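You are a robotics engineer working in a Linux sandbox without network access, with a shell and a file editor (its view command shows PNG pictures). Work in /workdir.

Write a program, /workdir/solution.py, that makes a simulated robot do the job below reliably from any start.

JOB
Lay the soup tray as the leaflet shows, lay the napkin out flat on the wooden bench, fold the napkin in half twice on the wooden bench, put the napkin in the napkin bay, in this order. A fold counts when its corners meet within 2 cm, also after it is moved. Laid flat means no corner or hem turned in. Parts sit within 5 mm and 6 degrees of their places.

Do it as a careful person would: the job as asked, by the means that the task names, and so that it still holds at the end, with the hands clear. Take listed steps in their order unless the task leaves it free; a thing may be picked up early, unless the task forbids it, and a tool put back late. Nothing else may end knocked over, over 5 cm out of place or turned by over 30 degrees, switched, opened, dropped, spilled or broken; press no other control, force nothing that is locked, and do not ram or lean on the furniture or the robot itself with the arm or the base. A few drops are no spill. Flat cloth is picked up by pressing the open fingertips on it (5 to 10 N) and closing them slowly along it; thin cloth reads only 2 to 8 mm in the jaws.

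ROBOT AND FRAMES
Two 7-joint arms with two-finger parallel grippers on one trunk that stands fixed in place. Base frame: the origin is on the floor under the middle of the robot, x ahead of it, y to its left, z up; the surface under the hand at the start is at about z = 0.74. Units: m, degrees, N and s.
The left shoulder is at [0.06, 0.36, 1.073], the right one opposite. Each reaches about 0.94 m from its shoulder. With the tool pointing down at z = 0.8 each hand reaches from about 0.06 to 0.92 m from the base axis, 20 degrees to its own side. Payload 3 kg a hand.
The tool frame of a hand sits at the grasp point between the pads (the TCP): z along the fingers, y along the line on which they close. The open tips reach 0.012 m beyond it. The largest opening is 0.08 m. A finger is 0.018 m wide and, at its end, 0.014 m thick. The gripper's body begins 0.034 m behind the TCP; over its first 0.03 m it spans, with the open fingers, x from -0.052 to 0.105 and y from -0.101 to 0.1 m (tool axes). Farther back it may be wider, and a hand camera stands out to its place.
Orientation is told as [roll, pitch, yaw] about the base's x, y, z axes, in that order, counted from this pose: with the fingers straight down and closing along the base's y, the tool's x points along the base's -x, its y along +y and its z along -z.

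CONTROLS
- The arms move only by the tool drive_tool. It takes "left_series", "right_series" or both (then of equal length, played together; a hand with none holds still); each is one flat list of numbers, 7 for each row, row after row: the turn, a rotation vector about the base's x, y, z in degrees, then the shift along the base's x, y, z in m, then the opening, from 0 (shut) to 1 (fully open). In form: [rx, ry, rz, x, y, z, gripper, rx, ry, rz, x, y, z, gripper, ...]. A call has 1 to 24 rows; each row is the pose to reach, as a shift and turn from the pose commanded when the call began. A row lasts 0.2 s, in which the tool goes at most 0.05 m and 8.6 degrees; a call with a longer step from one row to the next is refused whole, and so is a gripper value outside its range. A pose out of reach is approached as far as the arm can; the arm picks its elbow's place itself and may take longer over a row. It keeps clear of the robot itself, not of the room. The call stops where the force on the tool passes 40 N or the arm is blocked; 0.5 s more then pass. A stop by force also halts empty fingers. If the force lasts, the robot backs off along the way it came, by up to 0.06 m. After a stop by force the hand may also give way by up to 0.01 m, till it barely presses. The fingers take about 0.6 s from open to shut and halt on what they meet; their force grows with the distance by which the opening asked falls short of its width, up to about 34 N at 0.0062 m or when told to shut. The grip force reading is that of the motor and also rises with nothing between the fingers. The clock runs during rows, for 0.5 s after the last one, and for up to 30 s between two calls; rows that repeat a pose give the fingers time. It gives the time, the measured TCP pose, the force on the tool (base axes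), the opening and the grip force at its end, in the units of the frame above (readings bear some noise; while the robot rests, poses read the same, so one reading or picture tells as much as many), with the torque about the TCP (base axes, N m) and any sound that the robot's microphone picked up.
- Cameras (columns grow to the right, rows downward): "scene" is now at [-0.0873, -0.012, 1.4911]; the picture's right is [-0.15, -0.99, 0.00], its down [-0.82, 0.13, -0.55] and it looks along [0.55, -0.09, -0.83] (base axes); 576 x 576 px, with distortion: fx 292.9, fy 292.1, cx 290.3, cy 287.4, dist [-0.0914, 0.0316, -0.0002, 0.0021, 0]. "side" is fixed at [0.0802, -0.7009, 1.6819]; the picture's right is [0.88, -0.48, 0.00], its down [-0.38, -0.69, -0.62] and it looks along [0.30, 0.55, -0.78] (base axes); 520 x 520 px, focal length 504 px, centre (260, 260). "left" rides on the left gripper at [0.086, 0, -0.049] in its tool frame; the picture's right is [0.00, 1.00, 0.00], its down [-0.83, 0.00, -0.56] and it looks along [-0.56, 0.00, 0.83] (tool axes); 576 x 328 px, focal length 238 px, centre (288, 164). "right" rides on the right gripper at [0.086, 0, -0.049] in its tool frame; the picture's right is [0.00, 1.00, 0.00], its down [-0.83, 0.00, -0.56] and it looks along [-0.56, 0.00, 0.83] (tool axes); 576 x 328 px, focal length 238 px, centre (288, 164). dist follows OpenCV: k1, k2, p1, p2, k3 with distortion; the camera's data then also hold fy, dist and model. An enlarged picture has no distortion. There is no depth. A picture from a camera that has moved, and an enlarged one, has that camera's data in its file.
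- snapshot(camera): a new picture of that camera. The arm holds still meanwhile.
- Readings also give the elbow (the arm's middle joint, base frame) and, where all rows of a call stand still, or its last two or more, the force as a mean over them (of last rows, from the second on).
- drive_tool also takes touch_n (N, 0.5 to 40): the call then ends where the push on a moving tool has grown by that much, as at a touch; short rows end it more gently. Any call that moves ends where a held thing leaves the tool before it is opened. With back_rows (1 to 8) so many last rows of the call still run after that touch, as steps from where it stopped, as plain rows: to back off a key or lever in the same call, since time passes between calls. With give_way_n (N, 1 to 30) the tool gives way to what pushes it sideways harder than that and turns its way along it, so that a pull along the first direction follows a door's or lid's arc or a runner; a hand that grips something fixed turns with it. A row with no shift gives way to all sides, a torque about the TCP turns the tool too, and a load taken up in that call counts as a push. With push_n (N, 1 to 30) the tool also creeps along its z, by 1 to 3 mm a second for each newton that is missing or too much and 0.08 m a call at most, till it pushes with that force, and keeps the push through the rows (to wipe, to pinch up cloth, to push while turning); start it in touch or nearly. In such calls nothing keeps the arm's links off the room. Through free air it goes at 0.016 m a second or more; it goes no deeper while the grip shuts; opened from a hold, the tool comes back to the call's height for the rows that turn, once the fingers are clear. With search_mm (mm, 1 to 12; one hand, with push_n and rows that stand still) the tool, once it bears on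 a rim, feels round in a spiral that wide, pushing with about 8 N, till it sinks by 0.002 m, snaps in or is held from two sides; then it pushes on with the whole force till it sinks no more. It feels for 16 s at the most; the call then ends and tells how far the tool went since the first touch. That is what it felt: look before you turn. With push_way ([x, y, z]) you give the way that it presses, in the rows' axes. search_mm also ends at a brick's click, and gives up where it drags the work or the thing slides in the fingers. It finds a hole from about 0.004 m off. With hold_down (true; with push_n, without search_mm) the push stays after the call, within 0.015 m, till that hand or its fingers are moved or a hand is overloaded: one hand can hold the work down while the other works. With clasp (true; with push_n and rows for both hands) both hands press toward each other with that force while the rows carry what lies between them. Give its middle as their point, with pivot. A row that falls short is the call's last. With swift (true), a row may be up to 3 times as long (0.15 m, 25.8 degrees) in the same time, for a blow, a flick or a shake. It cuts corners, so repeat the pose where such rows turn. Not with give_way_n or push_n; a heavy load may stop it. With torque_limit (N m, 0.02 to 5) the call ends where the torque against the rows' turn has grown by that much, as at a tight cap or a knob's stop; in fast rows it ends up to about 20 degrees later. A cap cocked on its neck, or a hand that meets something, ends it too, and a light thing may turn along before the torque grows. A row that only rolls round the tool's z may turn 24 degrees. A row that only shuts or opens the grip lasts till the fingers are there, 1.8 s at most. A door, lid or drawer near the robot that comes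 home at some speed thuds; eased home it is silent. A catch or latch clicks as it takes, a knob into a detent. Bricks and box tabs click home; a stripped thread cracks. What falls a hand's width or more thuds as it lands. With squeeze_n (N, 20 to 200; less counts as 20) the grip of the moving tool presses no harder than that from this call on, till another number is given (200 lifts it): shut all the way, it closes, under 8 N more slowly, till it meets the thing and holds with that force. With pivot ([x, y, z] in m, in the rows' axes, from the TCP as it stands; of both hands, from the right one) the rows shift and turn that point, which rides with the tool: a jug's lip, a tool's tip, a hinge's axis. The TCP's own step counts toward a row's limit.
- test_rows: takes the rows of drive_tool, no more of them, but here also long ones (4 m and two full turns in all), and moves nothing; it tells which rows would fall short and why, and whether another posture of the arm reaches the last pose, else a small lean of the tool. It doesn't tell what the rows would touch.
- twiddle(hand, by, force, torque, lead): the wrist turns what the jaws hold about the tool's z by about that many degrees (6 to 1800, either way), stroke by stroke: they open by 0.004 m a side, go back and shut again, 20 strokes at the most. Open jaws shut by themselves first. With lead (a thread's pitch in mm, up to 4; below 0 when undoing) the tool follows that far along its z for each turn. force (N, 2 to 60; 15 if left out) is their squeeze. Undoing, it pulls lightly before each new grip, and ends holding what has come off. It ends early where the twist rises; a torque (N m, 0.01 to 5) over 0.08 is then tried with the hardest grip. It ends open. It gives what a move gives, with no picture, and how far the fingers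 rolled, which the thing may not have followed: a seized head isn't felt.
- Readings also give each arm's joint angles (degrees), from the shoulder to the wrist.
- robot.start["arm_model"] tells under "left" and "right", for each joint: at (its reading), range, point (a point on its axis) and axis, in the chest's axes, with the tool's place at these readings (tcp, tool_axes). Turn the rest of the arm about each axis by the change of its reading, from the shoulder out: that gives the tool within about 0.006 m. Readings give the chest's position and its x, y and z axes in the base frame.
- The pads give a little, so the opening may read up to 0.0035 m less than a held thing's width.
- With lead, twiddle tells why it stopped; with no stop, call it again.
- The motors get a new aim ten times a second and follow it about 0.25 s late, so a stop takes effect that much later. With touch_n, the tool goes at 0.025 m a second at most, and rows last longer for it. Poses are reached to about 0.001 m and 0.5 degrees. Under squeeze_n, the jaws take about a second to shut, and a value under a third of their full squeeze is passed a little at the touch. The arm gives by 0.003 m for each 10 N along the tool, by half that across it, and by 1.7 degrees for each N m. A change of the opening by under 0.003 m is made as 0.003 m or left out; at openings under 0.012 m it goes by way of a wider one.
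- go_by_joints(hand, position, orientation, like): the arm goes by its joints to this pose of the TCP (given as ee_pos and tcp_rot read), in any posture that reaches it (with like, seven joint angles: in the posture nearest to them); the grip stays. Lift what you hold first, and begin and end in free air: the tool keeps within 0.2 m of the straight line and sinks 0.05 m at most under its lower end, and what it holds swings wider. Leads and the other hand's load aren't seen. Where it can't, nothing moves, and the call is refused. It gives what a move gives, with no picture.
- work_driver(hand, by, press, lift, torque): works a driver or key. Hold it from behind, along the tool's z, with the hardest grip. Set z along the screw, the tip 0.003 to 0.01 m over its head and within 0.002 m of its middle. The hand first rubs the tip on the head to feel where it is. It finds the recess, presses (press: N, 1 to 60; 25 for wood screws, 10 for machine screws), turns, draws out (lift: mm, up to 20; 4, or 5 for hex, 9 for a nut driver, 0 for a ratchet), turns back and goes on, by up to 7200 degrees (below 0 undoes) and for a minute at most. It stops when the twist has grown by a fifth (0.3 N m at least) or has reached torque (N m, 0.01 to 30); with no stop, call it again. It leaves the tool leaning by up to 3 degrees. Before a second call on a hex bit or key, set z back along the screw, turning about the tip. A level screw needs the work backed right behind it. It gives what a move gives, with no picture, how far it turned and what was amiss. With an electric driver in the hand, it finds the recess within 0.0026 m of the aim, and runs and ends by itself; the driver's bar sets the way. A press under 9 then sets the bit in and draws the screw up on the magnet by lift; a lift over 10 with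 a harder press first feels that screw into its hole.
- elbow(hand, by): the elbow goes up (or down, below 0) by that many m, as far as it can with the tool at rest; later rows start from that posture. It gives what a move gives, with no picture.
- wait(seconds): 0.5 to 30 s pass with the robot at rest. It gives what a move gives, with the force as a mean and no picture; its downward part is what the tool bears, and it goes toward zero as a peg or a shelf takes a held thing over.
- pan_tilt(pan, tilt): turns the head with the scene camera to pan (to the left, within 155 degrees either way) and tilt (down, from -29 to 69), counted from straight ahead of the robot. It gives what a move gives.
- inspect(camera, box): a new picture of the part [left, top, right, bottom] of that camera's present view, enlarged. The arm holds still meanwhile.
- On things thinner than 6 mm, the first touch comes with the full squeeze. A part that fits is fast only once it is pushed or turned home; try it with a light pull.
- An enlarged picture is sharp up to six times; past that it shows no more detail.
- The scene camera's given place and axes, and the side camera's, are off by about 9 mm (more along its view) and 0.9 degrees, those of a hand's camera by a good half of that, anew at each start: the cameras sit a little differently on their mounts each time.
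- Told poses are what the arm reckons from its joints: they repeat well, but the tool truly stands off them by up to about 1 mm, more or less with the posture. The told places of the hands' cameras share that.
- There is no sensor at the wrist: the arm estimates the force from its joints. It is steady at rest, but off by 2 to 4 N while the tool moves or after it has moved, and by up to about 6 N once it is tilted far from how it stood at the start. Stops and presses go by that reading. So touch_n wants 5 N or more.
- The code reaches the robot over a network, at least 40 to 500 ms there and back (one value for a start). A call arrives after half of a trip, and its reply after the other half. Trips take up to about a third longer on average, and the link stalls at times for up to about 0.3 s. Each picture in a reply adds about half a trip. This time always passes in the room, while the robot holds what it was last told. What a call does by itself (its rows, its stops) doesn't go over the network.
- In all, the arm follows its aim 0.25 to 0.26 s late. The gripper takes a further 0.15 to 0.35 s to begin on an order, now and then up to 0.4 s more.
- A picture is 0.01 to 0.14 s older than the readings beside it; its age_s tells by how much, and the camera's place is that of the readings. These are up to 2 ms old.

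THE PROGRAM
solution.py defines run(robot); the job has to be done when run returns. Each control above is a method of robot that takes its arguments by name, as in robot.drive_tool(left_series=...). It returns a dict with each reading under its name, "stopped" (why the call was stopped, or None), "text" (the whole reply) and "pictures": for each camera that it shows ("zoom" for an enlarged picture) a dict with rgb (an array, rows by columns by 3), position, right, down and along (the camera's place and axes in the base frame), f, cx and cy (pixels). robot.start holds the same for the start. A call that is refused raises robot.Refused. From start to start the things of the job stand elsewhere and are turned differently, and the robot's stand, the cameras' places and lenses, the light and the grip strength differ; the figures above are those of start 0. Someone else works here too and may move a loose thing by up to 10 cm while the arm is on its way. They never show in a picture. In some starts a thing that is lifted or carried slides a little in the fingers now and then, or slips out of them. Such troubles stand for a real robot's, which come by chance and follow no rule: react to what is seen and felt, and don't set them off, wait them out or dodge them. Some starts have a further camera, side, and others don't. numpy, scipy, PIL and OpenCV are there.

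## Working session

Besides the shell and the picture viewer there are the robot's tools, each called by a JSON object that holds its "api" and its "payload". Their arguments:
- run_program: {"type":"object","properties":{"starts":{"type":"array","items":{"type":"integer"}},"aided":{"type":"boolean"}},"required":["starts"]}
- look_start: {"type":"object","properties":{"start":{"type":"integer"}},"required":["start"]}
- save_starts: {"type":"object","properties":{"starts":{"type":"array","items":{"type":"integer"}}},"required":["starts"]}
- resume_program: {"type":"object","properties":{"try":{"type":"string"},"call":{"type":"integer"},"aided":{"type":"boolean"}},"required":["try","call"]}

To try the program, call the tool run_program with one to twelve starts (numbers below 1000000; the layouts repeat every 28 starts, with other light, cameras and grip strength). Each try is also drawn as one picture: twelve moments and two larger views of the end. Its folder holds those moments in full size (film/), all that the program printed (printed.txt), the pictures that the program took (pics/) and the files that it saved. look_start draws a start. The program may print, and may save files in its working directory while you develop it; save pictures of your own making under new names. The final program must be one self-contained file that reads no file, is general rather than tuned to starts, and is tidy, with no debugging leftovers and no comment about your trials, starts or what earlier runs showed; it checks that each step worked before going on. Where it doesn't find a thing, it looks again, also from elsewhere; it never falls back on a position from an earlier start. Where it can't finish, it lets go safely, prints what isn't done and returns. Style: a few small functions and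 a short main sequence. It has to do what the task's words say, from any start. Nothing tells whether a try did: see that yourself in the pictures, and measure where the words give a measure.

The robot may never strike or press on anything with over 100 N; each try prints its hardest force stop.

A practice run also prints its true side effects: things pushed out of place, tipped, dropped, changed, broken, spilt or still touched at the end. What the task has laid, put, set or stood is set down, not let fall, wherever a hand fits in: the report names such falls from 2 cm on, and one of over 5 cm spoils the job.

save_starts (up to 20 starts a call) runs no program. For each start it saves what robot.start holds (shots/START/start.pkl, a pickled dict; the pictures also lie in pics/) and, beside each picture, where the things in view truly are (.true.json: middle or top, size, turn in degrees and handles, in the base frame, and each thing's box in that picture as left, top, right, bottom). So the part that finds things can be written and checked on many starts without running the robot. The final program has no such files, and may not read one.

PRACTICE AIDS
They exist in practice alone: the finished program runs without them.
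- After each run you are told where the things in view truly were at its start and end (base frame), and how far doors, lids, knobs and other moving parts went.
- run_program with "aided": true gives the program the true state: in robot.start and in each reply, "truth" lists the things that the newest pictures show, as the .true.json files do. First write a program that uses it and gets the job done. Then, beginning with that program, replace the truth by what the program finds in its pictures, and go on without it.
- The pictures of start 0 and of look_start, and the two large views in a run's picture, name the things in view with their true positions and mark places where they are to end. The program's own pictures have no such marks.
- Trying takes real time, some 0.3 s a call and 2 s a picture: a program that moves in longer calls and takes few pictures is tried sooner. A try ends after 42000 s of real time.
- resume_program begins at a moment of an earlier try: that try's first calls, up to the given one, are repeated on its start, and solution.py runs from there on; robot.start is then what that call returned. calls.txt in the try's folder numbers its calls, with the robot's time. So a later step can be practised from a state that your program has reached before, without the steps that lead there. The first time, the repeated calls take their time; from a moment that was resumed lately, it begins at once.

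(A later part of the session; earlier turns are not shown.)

```bash
cd /workdir && ls part dev && wc -l part/*.py
```

```text
dev:
cl.py
cloth_run.py
hooks.py
lib.py
mounts.pkl
plan.py
plan2.py
prof.py
room.py
sheets.py
sv.py
t1.py
t2.py
t3.py
t4.py
t5.py
t6.py
t7.py
t8.py
t9.py
trayfit.py
traymeasure.py
trayx.npy

part:
10_basics.py
20_views.py
25_arms.py
30_tray.py
40_ware.py
45_find.py
50_bench.py
60_laying.py
70_napkin.py
80_folding.py
90_main.py
   63 part/10_basics.py
   98 part/20_views.py
  159 part/25_arms.py
  126 part/30_tray.py
   93 part/40_ware.py
  150 part/45_find.py
  231 part/50_bench.py
  215 part/60_laying.py
   69 part/70_napkin.py
  278 part/80_folding.py
   15 part/90_main.py
 1497 total
```

```bash
cd /workdir && cat part/10_basics.py part/20_views.py part/25_arms.py
```

```text
"""Lay the soup tray, then spread the napkin, fold it twice and put it in the napkin bay."""
import copy
import itertools

import cv2
import numpy as np
from scipy.ndimage import gaussian_filter1d, map_coordinates, uniform_filter1d
from scipy.optimize import least_squares
from scipy.spatial.transform import Rotation as Rot

BENCH = 0.74
UP = np.array([0.0, 0.0, 1.0])
DOWN = np.diag([-1.0, 1.0, -1.0])
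HANDS = ("left", "right")


class Unfinished(Exception):
    """A step that could not be done."""


# ---------------------------------------------------------------- geometry

def unit(v):
    return v / (np.linalg.norm(v, axis=-1, keepdims=True) + 1e-12)


def at(xy, z):
    return np.array([xy[0], xy[1], z])


def heading(v):
    return np.degrees(np.arctan2(v[1], v[0]))


def towards(degrees):
    return np.array([np.cos(np.radians(degrees)), np.sin(np.radians(degrees))])


def turn(axis, degrees):
    return Rot.from_rotvec(unit(np.asarray(axis, float)) * degrees, degrees=True).as_matrix()


def angle(a, b):
    return np.degrees(np.arccos(np.clip(unit(a) @ unit(b), -1, 1)))


def swing(a, b):
    """The smallest rotation that takes direction a to direction b."""
    axis = np.cross(a, b)
    return turn(axis if np.linalg.norm(axis) > 1e-9 else np.cross(a, [0.6, 0.8, 0.01]), angle(a, b))


def tool(yaw, pitch=0.0):
    """Fingers down, the camera towards yaw + 180; pitch raises the camera's side."""
    return turn(UP, yaw) @ turn([0, 1, 0], pitch) @ DOWN


def distance(a, b):
    return np.linalg.norm(np.subtract(a[:2], b[:2]))


def ramp(values, low, high):
    return np.clip((values - low) / (high - low), 0, 1)


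# ---------------------------------------------------------------- pictures

class View:
    """A picture and its camera; mount is the camera's offset (turn, shift) in its own axes.

    tint holds log(red / green) and log(green / blue) less those of the bench's wood, light the log brightness.
    """

    def __init__(self, picture, mount=np.zeros(6), wood=(0.22, 0.35)):
        self.picture = picture
        self.rgb = picture["rgb"].astype(np.float32)
        self.smooth = cv2.GaussianBlur(self.rgb, (0, 0), 0.7)
        self.told = Rot.from_matrix([picture[k] for k in ("right", "down", "along")]).as_matrix()
        self.free = np.ones(self.rgb.shape[:2], np.uint8)
        logs = np.log(cv2.GaussianBlur(self.rgb, (0, 0), 1.0) + 6)
        self.tint = logs[..., :2] - logs[..., 1:] - wood
        self.light = logs.mean(2) - np.percentile(logs.mean(2), 70)
        self.remount(mount)

    def remount(self, mount):
        self.eye = self.picture["position"] + mount[3:] @ self.told
        self.axes = Rot.from_rotvec(-mount[:3]).as_matrix() @ self.told

    def project(self, points):
        q = (points - self.eye) @ self.axes.T
        return q[..., :2] / np.maximum(q[..., 2:], 1e-3) * self.picture["f"] + [self.picture["cx"], self.picture["cy"]]

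    def sample(self, image, pixels):
        """The image's values at these pixels, zero outside the picture."""
        flat = (pixels - 0.5).astype(np.float32).reshape(-1, pixels.shape[-2] if pixels.ndim > 2 else 1, 2)
        return cv2.remap(image, flat, None, cv2.INTER_LINEAR).reshape(pixels.shape[:-1] + image.shape[2:])

    def sees(self, points):
        return self.sample(self.free, self.project(points)) > 0

    def cover(self, points, grow=0):
        """The pixels within the points' hull, grown by so many pixels."""
        mask = np.zeros_like(self.free)
        points = points[(points - self.eye) @ self.axes[2] > 0.015]
        if len(points):
            hull = cv2.convexHull(np.int32(np.clip(self.project(points), -4000, 4000)))
            cv2.fillConvexPoly(mask, hull, 1)
            if grow:
                cv2.polylines(mask, [hull], True, 1, 2 * grow)
        return mask

    def without(self, pieces):
        """The same view with these pieces masked out."""
        view = copy.copy(self)
        for piece in pieces:
            view.free = view.free & ~self.cover(piece.skin(), 2)
        return view

    def scale(self, points):
        """Pixels for each metre at these points."""
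        return self.picture["f"] / np.maximum((points - self.eye) @ self.axes[2], 0.02)


class Edges:
    """Where a model's edges show in a view, sought along their normals within reach (m)."""

    def __init__(self, view, points, tangents, outward, reach, contrast):
        pixels = view.project(points)
        along = unit(view.project(points + 1e-4 * tangents) - pixels)
        normal = along[:, ::-1] * [1, -1]
        normal *= np.sign(((view.project(points + 1e-4 * outward) - pixels) * normal).sum(1) + 1e-12)[:, None]
        span = max(1.5, reach * np.median(view.scale(points)))
        steps = np.linspace(-span, span, 2 * int(min(3 * span, 24)) + 1)
        line = pixels[:, None] + steps[:, None] * normal[:, None]
        gap = max(0.8, span / 12) * normal[:, None]
        step = contrast(view.sample(view.smooth, line - gap), view.sample(view.smooth, line + gap))
        best = np.clip((step * (1 - 0.4 * (steps / span) ** 2)).argmax(1), 1, len(steps) - 2)
        before, peak, after = (step[np.arange(len(best)), best + k] for k in (-1, 0, 1))
        summit = np.clip((after - before) / (2 * np.maximum(2 * peak - before - after, 1e-6)), -1, 1)
        self.view, self.normal = view, normal
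        self.found = pixels + (steps[best] + summit * (steps[1] - steps[0]))[:, None] * normal
        self.shown = view.sample(view.free, line[:, [0, -1]]).all(1)
        self.weight = np.clip(peak, 0, 1) * self.shown

    def misses(self, points):
        """How far, in pixels, the points lie from the edges that were found."""
        return ((self.view.project(points) - self.found) * self.normal).sum(1)


def darker_inside(inner, outer):
    return (outer - inner).sum(-1) / 45


def much_darker_inside(inner, outer):
    return np.log((outer.sum(-1) + 25) / (inner.sum(-1) + 25)) / 0.3


def any_change(inner, outer):
    change = np.log((outer + 50) / (inner + 50))
    light = change.mean(-1, keepdims=True)
    return np.sqrt((light[..., 0] / 0.1) ** 2 + (((change - light) / 0.04) ** 2).sum(-1))


# ---------------------------------------------------------------- the arms

SHOULDER = {"left": np.array([0.06, 0.36, 1.073]), "right": np.array([0.06, -0.36, 1.073])}
LENS, SIGHT = np.array([0.086, 0.0, -0.049]), unit(np.array([-0.56, 0.0, 0.83]))
FULLY_OPEN = 0.08


def box(low, high, pitch=0.012):
    return np.array(list(itertools.product(*(np.linspace(a, b, int((b - a) / pitch) + 2) for a, b in zip(low, high)))))


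BODY = np.vstack([box((-0.021, -0.102, -0.036), (0.021, 0.102, -0.035)), box((-0.02, -0.1, -0.105), (0.02, 0.1, -0.06), 0.04),
                  box((-0.053, -0.017, -0.08), (-0.03, 0.017, -0.035), 0.02), box((0.07, -0.016, -0.07), (0.104, 0.016, -0.042), 0.02),
                  box((-0.045, -0.045, -0.15), (0.045, 0.045, -0.11), 0.05), box((-0.08, -0.08, -0.24), (0.08, 0.08, -0.17), 0.08)])
FINGER = np.vstack([box((-0.009, 0, -0.008), (0.009, 0.014, 0.012), 0.007), box((-0.01, 0.008, -0.035), (0.01, 0.026, -0.024), 0.01)])


def fingers(opening):
    return [(FINGER + [0, opening / 2, 0]) * [1, side, 1] for side in (-1, 1)]


def hand_points(opening):
    return np.vstack([BODY, *fingers(opening)])


def yaw_and_lean(hand, position, rotation):
    """The tool's yaw, taken within the range of the arm's last joint, that range's middle, and the tool's lean."""
    lean = swing(-UP, rotation[:, 2])
    middle = heading(position - 0.2 * rotation[:, 2] - SHOULDER[hand]) + (45 if hand == "right" else -45)
    yaw = middle + (heading(-(lean.T @ rotation)[:, 0]) - middle + 180) % 360 - 180
    return yaw, middle, Rot.from_matrix(lean).as_rotvec()


def stretch(hand, position, rotation):
    """How near the elbow is to fully bent or fully straight: 0 is easy, from 1 on the pose is out of reach."""
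    wrist = position - 0.207 * rotation[:, 2] - SHOULDER[hand]
    along = wrist @ rotation[:, 2]
    span = np.hypot(along, np.linalg.norm(wrist - along * rotation[:, 2]) - 0.088)
    return max(0, (0.29 - span) / 0.06, (span - 0.64) / 0.065)


def strain(hand, position, rotation):
    """The same for the elbow and the last joint together."""
    yaw, middle, _ = yaw_and_lean(hand, position, rotation)
    return max(stretch(hand, position, rotation), (abs(yaw - middle) - 100) / 45)


def eased(hand, position, rotation):
    """The pose, leant towards or away from the shoulder as far as it takes to bring it well within reach."""
    across = np.cross(UP, position - SHOULDER[hand])
    for lean in sorted(range(-40, 41, 2), key=abs):
        if stretch(hand, position, turn(across, lean) @ rotation) < 0.75:
            return position, turn(across, lean) @ rotation
    return position, rotation


def between(hand, start, end, shares):
    """Poses on the way from start to end, turning the way round that the last joint allows."""
    (yaw0, _, lean0), (yaw1, _, lean1) = yaw_and_lean(hand, *start[:2]), yaw_and_lean(hand, *end[:2])
    return [(start[0] + s * (end[0] - start[0]),
             Rot.from_rotvec(lean0 + s * (lean1 - lean0)).as_matrix() @ tool(yaw0 + s * (yaw1 - yaw0))) for s in shares]


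def viewpoint(target, span, yaw, slant):
    """The tool's pose from which its camera looks at target, slant degrees off straight down."""
    rotation = tool(yaw, 34 - slant)
    return target - rotation @ (span * SIGHT + LENS), rotation


class Arms:
    """The robot, its latest readings and what has been learnt of its hand cameras."""

    def __init__(self, robot):
        self.robot, self.state = robot, dict(robot.start)
        self.opening = {hand: FULLY_OPEN for hand in HANDS}
        self.mount = {hand: np.zeros(6) for hand in HANDS}
        self.wood = {hand: np.array([0.22, 0.35]) for hand in HANDS}

    def pose(self, hand):
        rotation = Rot.from_euler("xyz", self.state[hand + "_tcp_rot"], degrees=True).as_matrix() @ DOWN
        return np.array(self.state[hand + "_ee_pos"]), rotation

    def width(self, hand):
        return self.state[hand + "_gripper_width"]

    def path(self, goals, step, rows):
        """Rows of (position, rotation, opening) for each hand; None in a goal keeps what was before."""
        now = {hand: (*self.pose(hand), self.opening[hand]) for hand in goals[0]}
        path = {hand: [] for hand in now}
        for goal in goals:
            ends = {hand: tuple(a if b is None else b for a, b in itertools.zip_longest(now[hand], goal[hand])) for hand in now}
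            count = rows
            for hand in now:
                sweep = [Rot.from_matrix(r) for _, r in between(hand, now[hand], ends[hand], np.linspace(0, 1, 7))]
                degrees = 6 * max(np.degrees((a.inv() * b).magnitude()) for a, b in zip(sweep, sweep[1:]))
                count = max(count, int(degrees / 8) + 1, int(np.linalg.norm(ends[hand][0] - now[hand][0]) / step) + 1)
            shares = np.arange(1, count + 1) / count
            for hand in now:
                openings = now[hand][2] + shares * (ends[hand][2] - now[hand][2])
                path[hand] += [(*p, o) for p, o in zip(between(hand, now[hand], ends[hand], shares), openings)]
            now = ends
        return path

    def go(self, *goals, step=0.045, rows=1, hold=0, **options):
        """Drive through the goals, each {hand: (position, rotation, opening)}. Returns why it stopped, or None."""
        path = {hand: way + way[-1:] * hold for hand, way in self.path(goals, step, rows).items()}
        origin = {hand: self.pose(hand) for hand in path}
        for first in range(0, len(next(iter(path.values()))), 24):
            series = {}
            for hand, way in path.items():
                part, (position, rotation) = way[first:first + 24], origin[hand]
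                series[hand + "_series"] = [float(v) for p, r, opening in part for v in (
                    *Rot.from_matrix(r @ rotation.T).as_rotvec(degrees=True), *(p - position), np.clip(opening / FULLY_OPEN, 0, 1))]
                origin[hand], self.opening[hand] = part[-1][:2], part[-1][2]
            self.state.update(self.robot.drive_tool(**series, **options))
            note_move(self, path, origin, options)  # DEV
            if self.state["stopped"]:
                return self.state["stopped"]
            if "push_n" not in options and not all(self.is_at(hand, *origin[hand]) for hand in path):
                return "fell short"
        return None

    def shut(self, hands):
        """Shut the fingers till they grip with their full force."""
        for _ in range(4):
            if not self.go({hand: (None, None, 0.0) for hand in hands}, hold=2) and all(
                    self.state[hand + "_grip_force"] > 15 for hand in hands):
                return

    def is_at(self, hand, position, rotation):
        here, turned = self.pose(hand)
        return np.linalg.norm(here - position) < 0.008 and Rot.from_matrix(turned @ rotation.T).magnitude() < 0.06

    def repose(self, hand, position, rotation):
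        """Go by the joints, through free air, into the arm's natural posture for this pose."""
        yaw, middle, _ = yaw_and_lean(hand, position, rotation)
        side = 1 if hand == "right" else -1
        like = [side * (middle - side * 45), 10, 0, 125, 0, 45, side * (middle - yaw) - 45]
        try:
            self.state.update(self.robot.go_by_joints(
                hand=hand, position=position.tolist(), like=[float(joint) for joint in like],
                orientation=Rot.from_matrix(rotation @ DOWN).as_euler("xyz", degrees=True).tolist()))
            note("repose", hand, position, self.state[hand + "_joint angles"])  # DEV
        except self.robot.Refused:
            note("repose refused", hand, position)  # DEV
            return False
        return self.is_at(hand, position, rotation)

    def look(self, hand, part=None):
        """A picture by this hand's camera, or an enlarged part of one, with its own fingers masked out."""
        reply = self.robot.snapshot(camera=hand) if part is None else self.robot.inspect(camera=hand, box=part)
        view = View(reply["pictures"][hand if part is None else "zoom"], self.mount[hand], self.wood[hand])
        position, rotation = self.pose(hand)
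        for finger in fingers(self.width(hand)):
            view.free &= ~view.cover(finger @ rotation.T + position, 7)
        note_view(self, hand, reply, view)  # DEV
        return view
```

```bash
cd /workdir && cat part/70_napkin.py part/80_folding.py
```

```text
# ---------------------------------------------------------------- seeing the napkin

SIDE, PIXEL = 0.30, 0.001


class Sheet:
    """The napkin as seen from straight above. Its outline runs anticlockwise, in steps of 4 mm."""

    def __init__(self, view, middle, z):
        self.view, self.corner = view, np.asarray(middle[:2]) - 0.4
        tint, free = (ground(view, image, z, self.corner, (800, 800), PIXEL) for image in (view.tint, view.free))
        self.white = ramp(tint[..., 0], 0.8, 0.2).astype(np.float32)
        red = cv2.morphologyEx(np.uint8((tint[..., 0] > 0.4) & (tint[..., 1] < 0.05)) & free, cv2.MORPH_OPEN, np.ones((3, 3)))
        cloth = (tint[..., 0] - 2 * tint[..., 1] > 0.36) & cv2.dilate(red, disc(0.014)) & free
        cloth = cv2.morphologyEx(cloth, cv2.MORPH_CLOSE, disc(0.014))
        rim = max(cv2.findContours(cloth, cv2.RETR_EXTERNAL, cv2.CHAIN_APPROX_NONE)[0], key=cv2.contourArea, default=np.zeros((1, 1, 2), int))
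        self.mask = cv2.fillPoly(np.zeros_like(cloth), [rim], 1)
        self.share = self.mask.sum() * (PIXEL / SIDE) ** 2
        self.whole = not (cv2.dilate(self.mask, disc(0.008)) > free).any()
        rim = gaussian_filter1d(self.corner + PIXEL * rim[:, 0, ::-1], 2.5, axis=0, mode="wrap")
        run = np.r_[0, np.cumsum(np.linalg.norm(np.diff(rim, axis=0), axis=1))]
        self.outline = np.array([np.interp(np.arange(0, run[-1] + 1e-6, 0.004), run, rim[:, k]) for k in (0, 1)]).T
        self.inward = unit(np.roll(self.outline, -2, 0) - np.roll(self.outline, 2, 0))[:, ::-1] * [-1, 1]
        self.middle = (self.outline.min(0) + self.outline.max(0)) / 2

    def sample(self, image, xy):
        return map_coordinates(image, np.moveaxis((xy - self.corner) / PIXEL, -1, 0), order=1)

    def hems(self):
        """How much each place of the outline is a hem: red at first, with a white line running along behind."""
        depths = np.arange(0.008, 0.043, 0.002)
        inward = unit(gaussian_filter1d(self.inward, 2, axis=0, mode="wrap"))
        across = self.sample(self.white * self.mask, self.outline[:, None] + depths[:, None] * inward[:, None])
        across = uniform_filter1d(across, 10, axis=0, mode="wrap")
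        return ramp(across[:, depths > 0.024].max(1) - across[:, depths < 0.021].max(1), 0.2, 0.5)

    def corners(self, line):
        """The corners of the quadrangle that fits the outline, anticlockwise; the first side runs about along line."""
        slope = -cv2.minAreaRect(np.float32(self.outline * [1000, -1000]))[2]
        slope += 90 * round((line - slope) / 90)
        lines = []
        for a in slope + np.arange(0, 360, 90):
            along, depth = (self.outline @ np.array([towards(a), towards(a + 90)]).T).T
            along, depth = ramp(along, along.min(), along.max()), ramp(depth, depth.min(), depth.max())
            side = self.outline[(abs(along - 0.5) < 0.36) & (depth < 0.4)]
            dx, dy, x, y = cv2.fitLine(np.float32(side * 1000), cv2.DIST_HUBER, 2, 0.01, 0.01)[:, 0]
            lines.append(np.cross([x / 1000, y / 1000, 1], [dx, dy, 0]))
        crossings = np.cross(np.roll(lines, 1, axis=0), lines)
        return crossings[:, :2] / crossings[:, 2:]


def look_at_napkin(bench, xy, span=0.42):
    """The napkin as the left camera shows it from above, sought from this place on."""
    for place in (xy, (0.75, bench.left - 0.2), (0.45, bench.left - 0.22), bench.tray, (0.8, bench.left - 0.25)):
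        for _ in range(3):
            slant = np.clip((place[0] - 0.55) * 120, 0, 30)
            view = bench.view("left", np.add(place[:2], (0.1 * span, 0)), span, 0, slant)
            sheet = Sheet(view.without(bench.pieces), place, FLOOR if bench.is_on_tray(place) else BENCH + 0.001)
            note_sheet(sheet)  # DEV
            if sheet.share < 0.06:
                break
            if sheet.whole and distance(sheet.middle, place) < 0.12:
                return sheet
            place, span = sheet.middle, span + 0.03
        else:
            return sheet
    raise Unfinished("the napkin was not found")


# ---------------------------------------------------------------- handling the napkin

LOW, LEAN = BENCH + 0.023, 15
STANDBY = (np.array([0.38, -0.18, 1.03]), tool(60))


def pair(middle, line, half):
    """Both hands just over the bench, on a line from right to left, leaning apart and closing across the line."""
    return {hand: (at(middle + side * (half - 0.0056) * towards(line), LOW), tool(line + 90 + 90 * side, -LEAN))
            for hand, side in zip(HANDS, (1, -1))}


def shifted(poses, xy, z, opening=None):
    """The poses moved by this much, and leant as far as reach asks."""
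    return {hand: (*eased(hand, position + at(xy, z), rotation), opening) for hand, (position, rotation) in poses.items()}


def effort(relief, poses, opening=0.04):
    """The cost of these poses, by reach and by room; from about 20 on they cannot be taken."""
    strains = np.array([strain(hand, *pose) for hand, pose in poses.items()])
    crowded = sum(relief.crowding(hand_points(opening) @ rotation.T + position) for position, rotation in poses.values())
    return crowded + (2 * strains ** 2 + 40 * np.maximum(strains - 0.9, 0)).sum()


def is_free(bench, relief, points, margin=0.01):
    """Whether all these places are on the bare bench."""
    points = np.asarray(points)
    on_bench = (points[:, 0] > bench.front + margin) & (points[:, 1] < bench.left - margin)
    return on_bench.all() and relief.grown[(-1, *cells(points))].max() < BENCH + 0.005


def patch(middle, line, width, depth):
    """Places all over a rectangle that is so wide along line."""
    return on_tray([*middle, line], box((-width / 2, -depth / 2, 0), (width / 2, depth / 2, 0), 0.03))


def is_holding(arms, hands):
    return all(arms.width(hand) > 0.0006 for hand in hands)


def hover(bench, poses, opening):
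    """Bring the hands over these poses, one after the other and each in its natural posture, and then down to them."""
    arms, apart = bench.arms, 0.05 * unit(np.subtract(*(p for p, _ in poses.values()))) if len(poses) == 2 else 0 * UP
    for (hand, (position, rotation)), side in zip(poses.items(), (1, -1)):
        above = eased(hand, position + 0.15 * UP + side * apart, rotation)
        bench.travel(hand, *above, opening)
        arms.repose(hand, *above)
    return not arms.go(shifted(poses, (0, 0), 0.04), poses, hold=1)


def pinch(bench, poses, opening):
    """Press the open fingertips on the cloth and close them slowly along it. Tells whether every hand holds it."""
    arms = bench.arms
    if not hover(bench, poses, opening):
        return False
    arms.go({hand: () for hand in poses}, {hand: (None, None, 0.008) for hand in poses}, rows=6, push_n=6)
    return grip_cloth(arms, poses)


def grip_cloth(arms, hands):
    arms.go({hand: (arms.pose(hand)[0] + 0.001 * UP, None, 0.0) for hand in hands}, hold=2)
    if not all(arms.state[hand + "_grip_force"] > 15 for hand in hands):
        arms.shut(hands)
    return is_holding(arms, hands)


def lift(arms, poses, height):
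    arms.go(shifted(poses, (0, 0), 0.05), shifted(poses, (0, 0), height), step=0.035)


def drape(arms, poses, way, length):
    """Lower the hanging cloth on a slope that ends at these poses, so that it comes to lie behind the hands.

    Tells whether they still held it at the end.
    """
    back = -towards(way)
    arms.go(shifted(poses, (length + 0.02) * back, length + 0.012), hold=2)
    note_cloth(arms, "hang")  # DEV
    shares = np.linspace(1, 0, 5)[1:]
    arms.go(*(shifted(poses, (s * (length - 0.015) + 0.02) * back, s * (length - 0.025) + 0.005) for s in shares),
            shifted(poses, (0, 0), -0.001), hold=1)
    note_cloth(arms, "laid")  # DEV
    return is_holding(arms, poses)


def release(bench, hands, opening=0.03, shift=(0, 0)):
    """Open the fingers, draw them up, and take the right hand out of the way."""
    arms = bench.arms
    poses = {hand: arms.pose(hand) for hand in hands}
    arms.go(shifted(poses, shift, 0.002, opening), rows=3)
    arms.go({hand: (position + 0.07 * UP + 0.02 * rotation[:, 0] * (len(poses) > 1), rotation) for hand, (position, rotation) in poses.items()}, rows=3)
    if "right" in hands:
        bench.travel("right", *STANDBY)


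def swing_pair(arms, start, end, half, height):
    """Carry the cloth between both hands from one (middle, line) to another, keeping their spacing."""
    count = int(abs(end[1] - start[1]) / 15) + 2
    arms.go(*(shifted(pair(start[0] + s * (end[0] - start[0]), start[1] + s * (end[1] - start[1]), half), (0, 0), height)
              for s in np.linspace(0, 1, count)[1:]), step=0.04)


def lay_by_two(bench, grip, opening, middle, line, way, length):
    """Pinch the cloth at grip (middle, line, half spacing), lift it, and lay it out with the hands ending at middle."""
    arms, poses = bench.arms, pair(*grip)
    done = pinch(bench, poses, opening)
    note_cloth(arms, "pinched")  # DEV
    if done:
        lift(arms, poses, length + 0.03)
        swing_pair(arms, grip[:2], (middle - (length + 0.02) * towards(way), line), grip[2], length + 0.03)
        done = drape(arms, pair(middle, line, grip[2]), way, length)
    release(bench, HANDS)
    return done


# ---------------------------------------------------------------- spreading the napkin

def plan_square(bench):
    """The middle of the place where the napkin is spread, and the line along its near side."""
    def cost(place):
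        middle, line = place
        if not is_free(bench, relief, patch(middle, line, SIDE + 0.02, SIDE + 0.02), 0.015):
            return np.inf
        ahead = towards(line - 90)
        return sum(weight * effort(relief, pair(middle + d * ahead, line, 0.13)) for weight, d in ((1, -0.13), (1, 0), (0.3, 0.13)))

    relief = bench.relief()
    places = itertools.product(bench.front + np.arange(0.18, 0.33, 0.02), bench.left - np.arange(0.18, 0.4, 0.02), range(66, 97, 6))
    return min(((np.array([x, y]), line) for x, y, line in places), key=cost)


def is_flat(sheet):
    sides = np.linalg.norm(np.diff(sheet.corners(90)[[0, 1, 2, 3, 0]], axis=0), axis=1) if sheet.share > 0.9 else [0]
    gaps = np.linalg.norm(sheet.corners(90)[:, None] - sheet.outline, axis=2).min(1) if sheet.share > 0.9 else [1]
    note("flat?", sheet.share, np.array(sides), np.array(gaps), sheet.hems().mean())  # DEV
    return sheet.share > 0.93 and min(sides) > 0.94 * SIDE and max(gaps) < 0.014 and sheet.hems().mean() > 0.7


def choose_grip(bench, sheet):
    """Two places for the hands: far apart on one hem if possible, else at the two ends of the cloth.

    Returns the grip, the length of the hem (0 if none) and the side of the grip's line, +90 or -90, on which the cloth lies.
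    """
    relief, outline, count = bench.relief(), sheet.outline, len(sheet.outline)
    first, steps = (index.ravel() for index in np.mgrid[0:count:2, 36:count // 2 + 1:2])
    chords = np.linalg.norm(outline[(first + steps) % count] - outline[first], axis=1)
    sums = np.cumsum(np.tile(sheet.hems(), 2))
    straight = (0.004 * steps < 1.025 * chords) & (chords < 1.04 * SIDE)
    hem = straight * ramp((sums[first + steps] - sums[first]) / steps, 0.4, 0.9)
    for k in np.argsort(-chords * (1 + 3 * hem + 0.5 * straight * (sheet.share > 0.7)))[:1500]:
        edge = hem[k] > 0.3 or (straight[k] and sheet.share > 0.7)
        ends = (first[k] + np.array([4, steps[k] - 4] if edge else [0, steps[k]])) % count
        a, b = outline[ends]
        a, b = (a, b) + (0.02 * unit(b - a)[::-1] * [-1, 1] if edge else 0.015 * unit(b - a) * [[1], [-1]])
        line, half = (heading(b - a) + 20) % 180 - 20, distance(a, b) / 2
        if 0 < line < 140 and half > 0.066 and sheet.sample(sheet.mask, np.array([a, b])).all() and is_free(bench, relief, [a, b], 0.02):
            if effort(relief, pair((a + b) / 2, line, half)) < 8:
                return ((a + b) / 2, line, half), chords[k] * edge, 90 * np.sign(towards(line) @ (b - a))
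    return None, 0, 0


def lay_by_one(bench, sheet, square):
    """Pinch the cloth near its edge with the left hand and draw it out along the square's diagonal."""
    arms, relief, way = bench.arms, bench.relief(), square[1] - 35
    inside = sheet.outline + 0.02 * sheet.inward
    grips = [{"left": (at(xy, LOW + 0.006 * bench.is_on_tray(xy)), tool(yaw, pitch))} for xy in inside[::8]
             for yaw in (-120, -60, 0) for pitch in (0, -15, 15)
             if sheet.sample(sheet.mask, xy + 0.012 * towards(np.arange(0, 360, 60)).T).all() and xy[0] > bench.front + 0.02 and xy[1] < bench.left - 0.02]
    if not grips:
        raise Unfinished("the napkin lies where it cannot be pinched")
    poses = min(grips, key=lambda poses: effort(relief, poses) - 10 * distance(poses["left"][0], sheet.middle))
    if pinch(bench, poses, 0.04):
        arms.go(shifted(poses, (0, 0), 0.1), shifted(poses, 0.3 * (square[0] - poses["left"][0][:2]), 0.4))
        drape(arms, {"left": (at(square[0] + 0.18 * towards(way), LOW + 0.005), tool(way - 90))}, way, 0.38)
    release(bench, ["left"], 0.05)


def spread(bench, square, near):
    """Lay the napkin out again and again, each time by a longer stretch of hem, till it lies flat."""
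    middle, line = square
    for _ in range(14):
        sheet = look_at_napkin(bench, near)
        if is_flat(sheet):
            return sheet
        grip, hem, side = choose_grip(bench, sheet)
        note("grip", grip, hem, side)  # DEV
        if grip is None:
            lay_by_one(bench, sheet, square)
        else:
            way = line - side if hem > 0.9 * SIDE else line - 90
            lay_by_two(bench, grip, 0.03 if hem else 0.05, middle + 0.135 * towards(way), line, way, 0.29 if hem else 0.26)
        near = middle
    raise Unfinished("the napkin could not be laid flat")


# ---------------------------------------------------------------- folding the napkin

def second_grip(spine, line, width):
    """The grip across the middle of a strip whose spine lies there along line."""
    return spine + (width / 2 - 0.002) * towards(line + 90), line + 90, width / 2 - 0.002


def plan_strip(bench):
    """The middle of the spine of the once folded napkin, and the line along it."""
    def cost(place):
        spine, line = place
        if not is_free(bench, relief, patch(spine + 0.075 * towards(line + 90), line, SIDE + 0.02, SIDE / 2 + 0.03), 0.015):
            return np.inf
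        second = pair(*second_grip(spine, line, SIDE / 2))
        laid = pair(*second_grip(spine + 0.07 * towards(line), line, SIDE / 2))
        return effort(relief, pair(spine, line, 0.125)) + effort(relief, second, FULLY_OPEN) + effort(relief, laid) + abs(line - 12) / 30

    relief = bench.relief()
    places = itertools.product(bench.front + np.arange(0.18, 0.3, 0.02), bench.left - np.arange(0.24, 0.46, 0.02), range(0, 25, 6))
    return min(((np.array([x, y]), line) for x, y, line in places), key=cost)


def fold_once(bench, sheet, strip):
    """Pinch up the flat napkin along its middle line, so that both halves hang evenly, and lay it down as a strip."""
    corners = sheet.corners(80)
    right, left = (corners[0] + corners[3]) / 2, (corners[1] + corners[2]) / 2
    grip = (right + left) / 2, heading(left - right), distance(left, right) / 2 - 0.024
    note("fold 1", grip, effort(bench.relief(), pair(*grip)))  # DEV
    if not lay_by_two(bench, grip, 0.038, strip[0] + 0.012 * towards(strip[1] + 90), strip[1], strip[1] - 90, 0.14):
        return None
    return look_at_napkin(bench, strip[0] + 0.075 * towards(strip[1] + 90), 0.36)


def fold_again(bench, sheet, line):
    """The same across the strip, with the fingers wide open so that they gather both layers."""
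    corners = sheet.corners(line)
    spine, edge = corners[:2].mean(0), corners[2:].mean(0)
    grip = second_grip(spine, heading(edge - spine) - 90, distance(edge, spine))
    way = grip[1] - 90
    note("fold 2", grip, effort(bench.relief(), pair(*grip), FULLY_OPEN))  # DEV
    if not lay_by_two(bench, grip, 0.076, grip[0] + 0.07 * towards(way), grip[1], way, 0.125):
        return None
    return look_at_napkin(bench, grip[0], 0.26)


def scoop(bench, edge, way):
    """Take all layers at the spine: one finger presses on the cloth and stays, the other sweeps in from beside it."""
    def pose(opening):
        tip = min(np.arcsin(0.002 / (opening + 0.014)), np.radians(4))
        position = at(edge + (opening / 2 + 0.012 * np.sin(tip) - 0.056) * towards(way), LOW + (opening / 2 + 0.014) * np.sin(tip))
        return position, turn(at(towards(way + 90), 0), np.degrees(-tip)) @ tool(way - 90), opening

    arms = bench.arms
    if not hover(bench, {"left": pose(0.068)[:2]}, 0.068):
        return False
    arms.go({"left": ()}, rows=7, push_n=15)
    sunk = arms.pose("left")[0] - pose(0.068)[0]
    arms.go(*({"left": (p + sunk, r, opening)} for p, r, opening in map(pose, np.linspace(0.061, 0.012, 8))), rows=2, push_n=15)
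    return grip_cloth(arms, ["left"])


def put_in_bay(bench, sheet, line):
    """Carry the folded napkin by its spine and lay it into the bay."""
    def laid(way):
        return {"left": (at(bay + 0.045 * towards(way) + 0.03 * towards(way + 90), LOW + 0.006), tool(way - 90))}

    arms, relief, bay = bench.arms, bench.relief(), on_tray(bench.tray, BAY)
    corners = sheet.corners(line + 90)
    line = heading(corners[1] - corners[0]) - 90
    way = min(bench.tray[2] + np.arange(0, 360, 90), key=lambda way: effort(relief, laid(way)))
    note("to bay", way, [(a, effort(relief, laid(a))) for a in bench.tray[2] + np.arange(0, 360, 90)])  # DEV
    bench.rest("right")
    held = scoop(bench, corners[1] - 0.045 * towards(line + 90), line)
    note_cloth(arms, "scooped")  # DEV
    if held:
        here = {"left": (arms.pose("left")[0], tool(line - 90))}
        arms.go(shifted(here, -0.05 * towards(line), 0.065), shifted(here, -0.08 * towards(line), 0.145),
                shifted(here, -0.08 * towards(line), 0.3), shifted(laid(way), -0.13 * towards(way), 0.29), step=0.03)
        drape(arms, laid(way), way, 0.115)
    release(bench, ["left"], 0.04, 0.012 * towards(way))
    return look_at_napkin(bench, bay, 0.26) if held else None
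```

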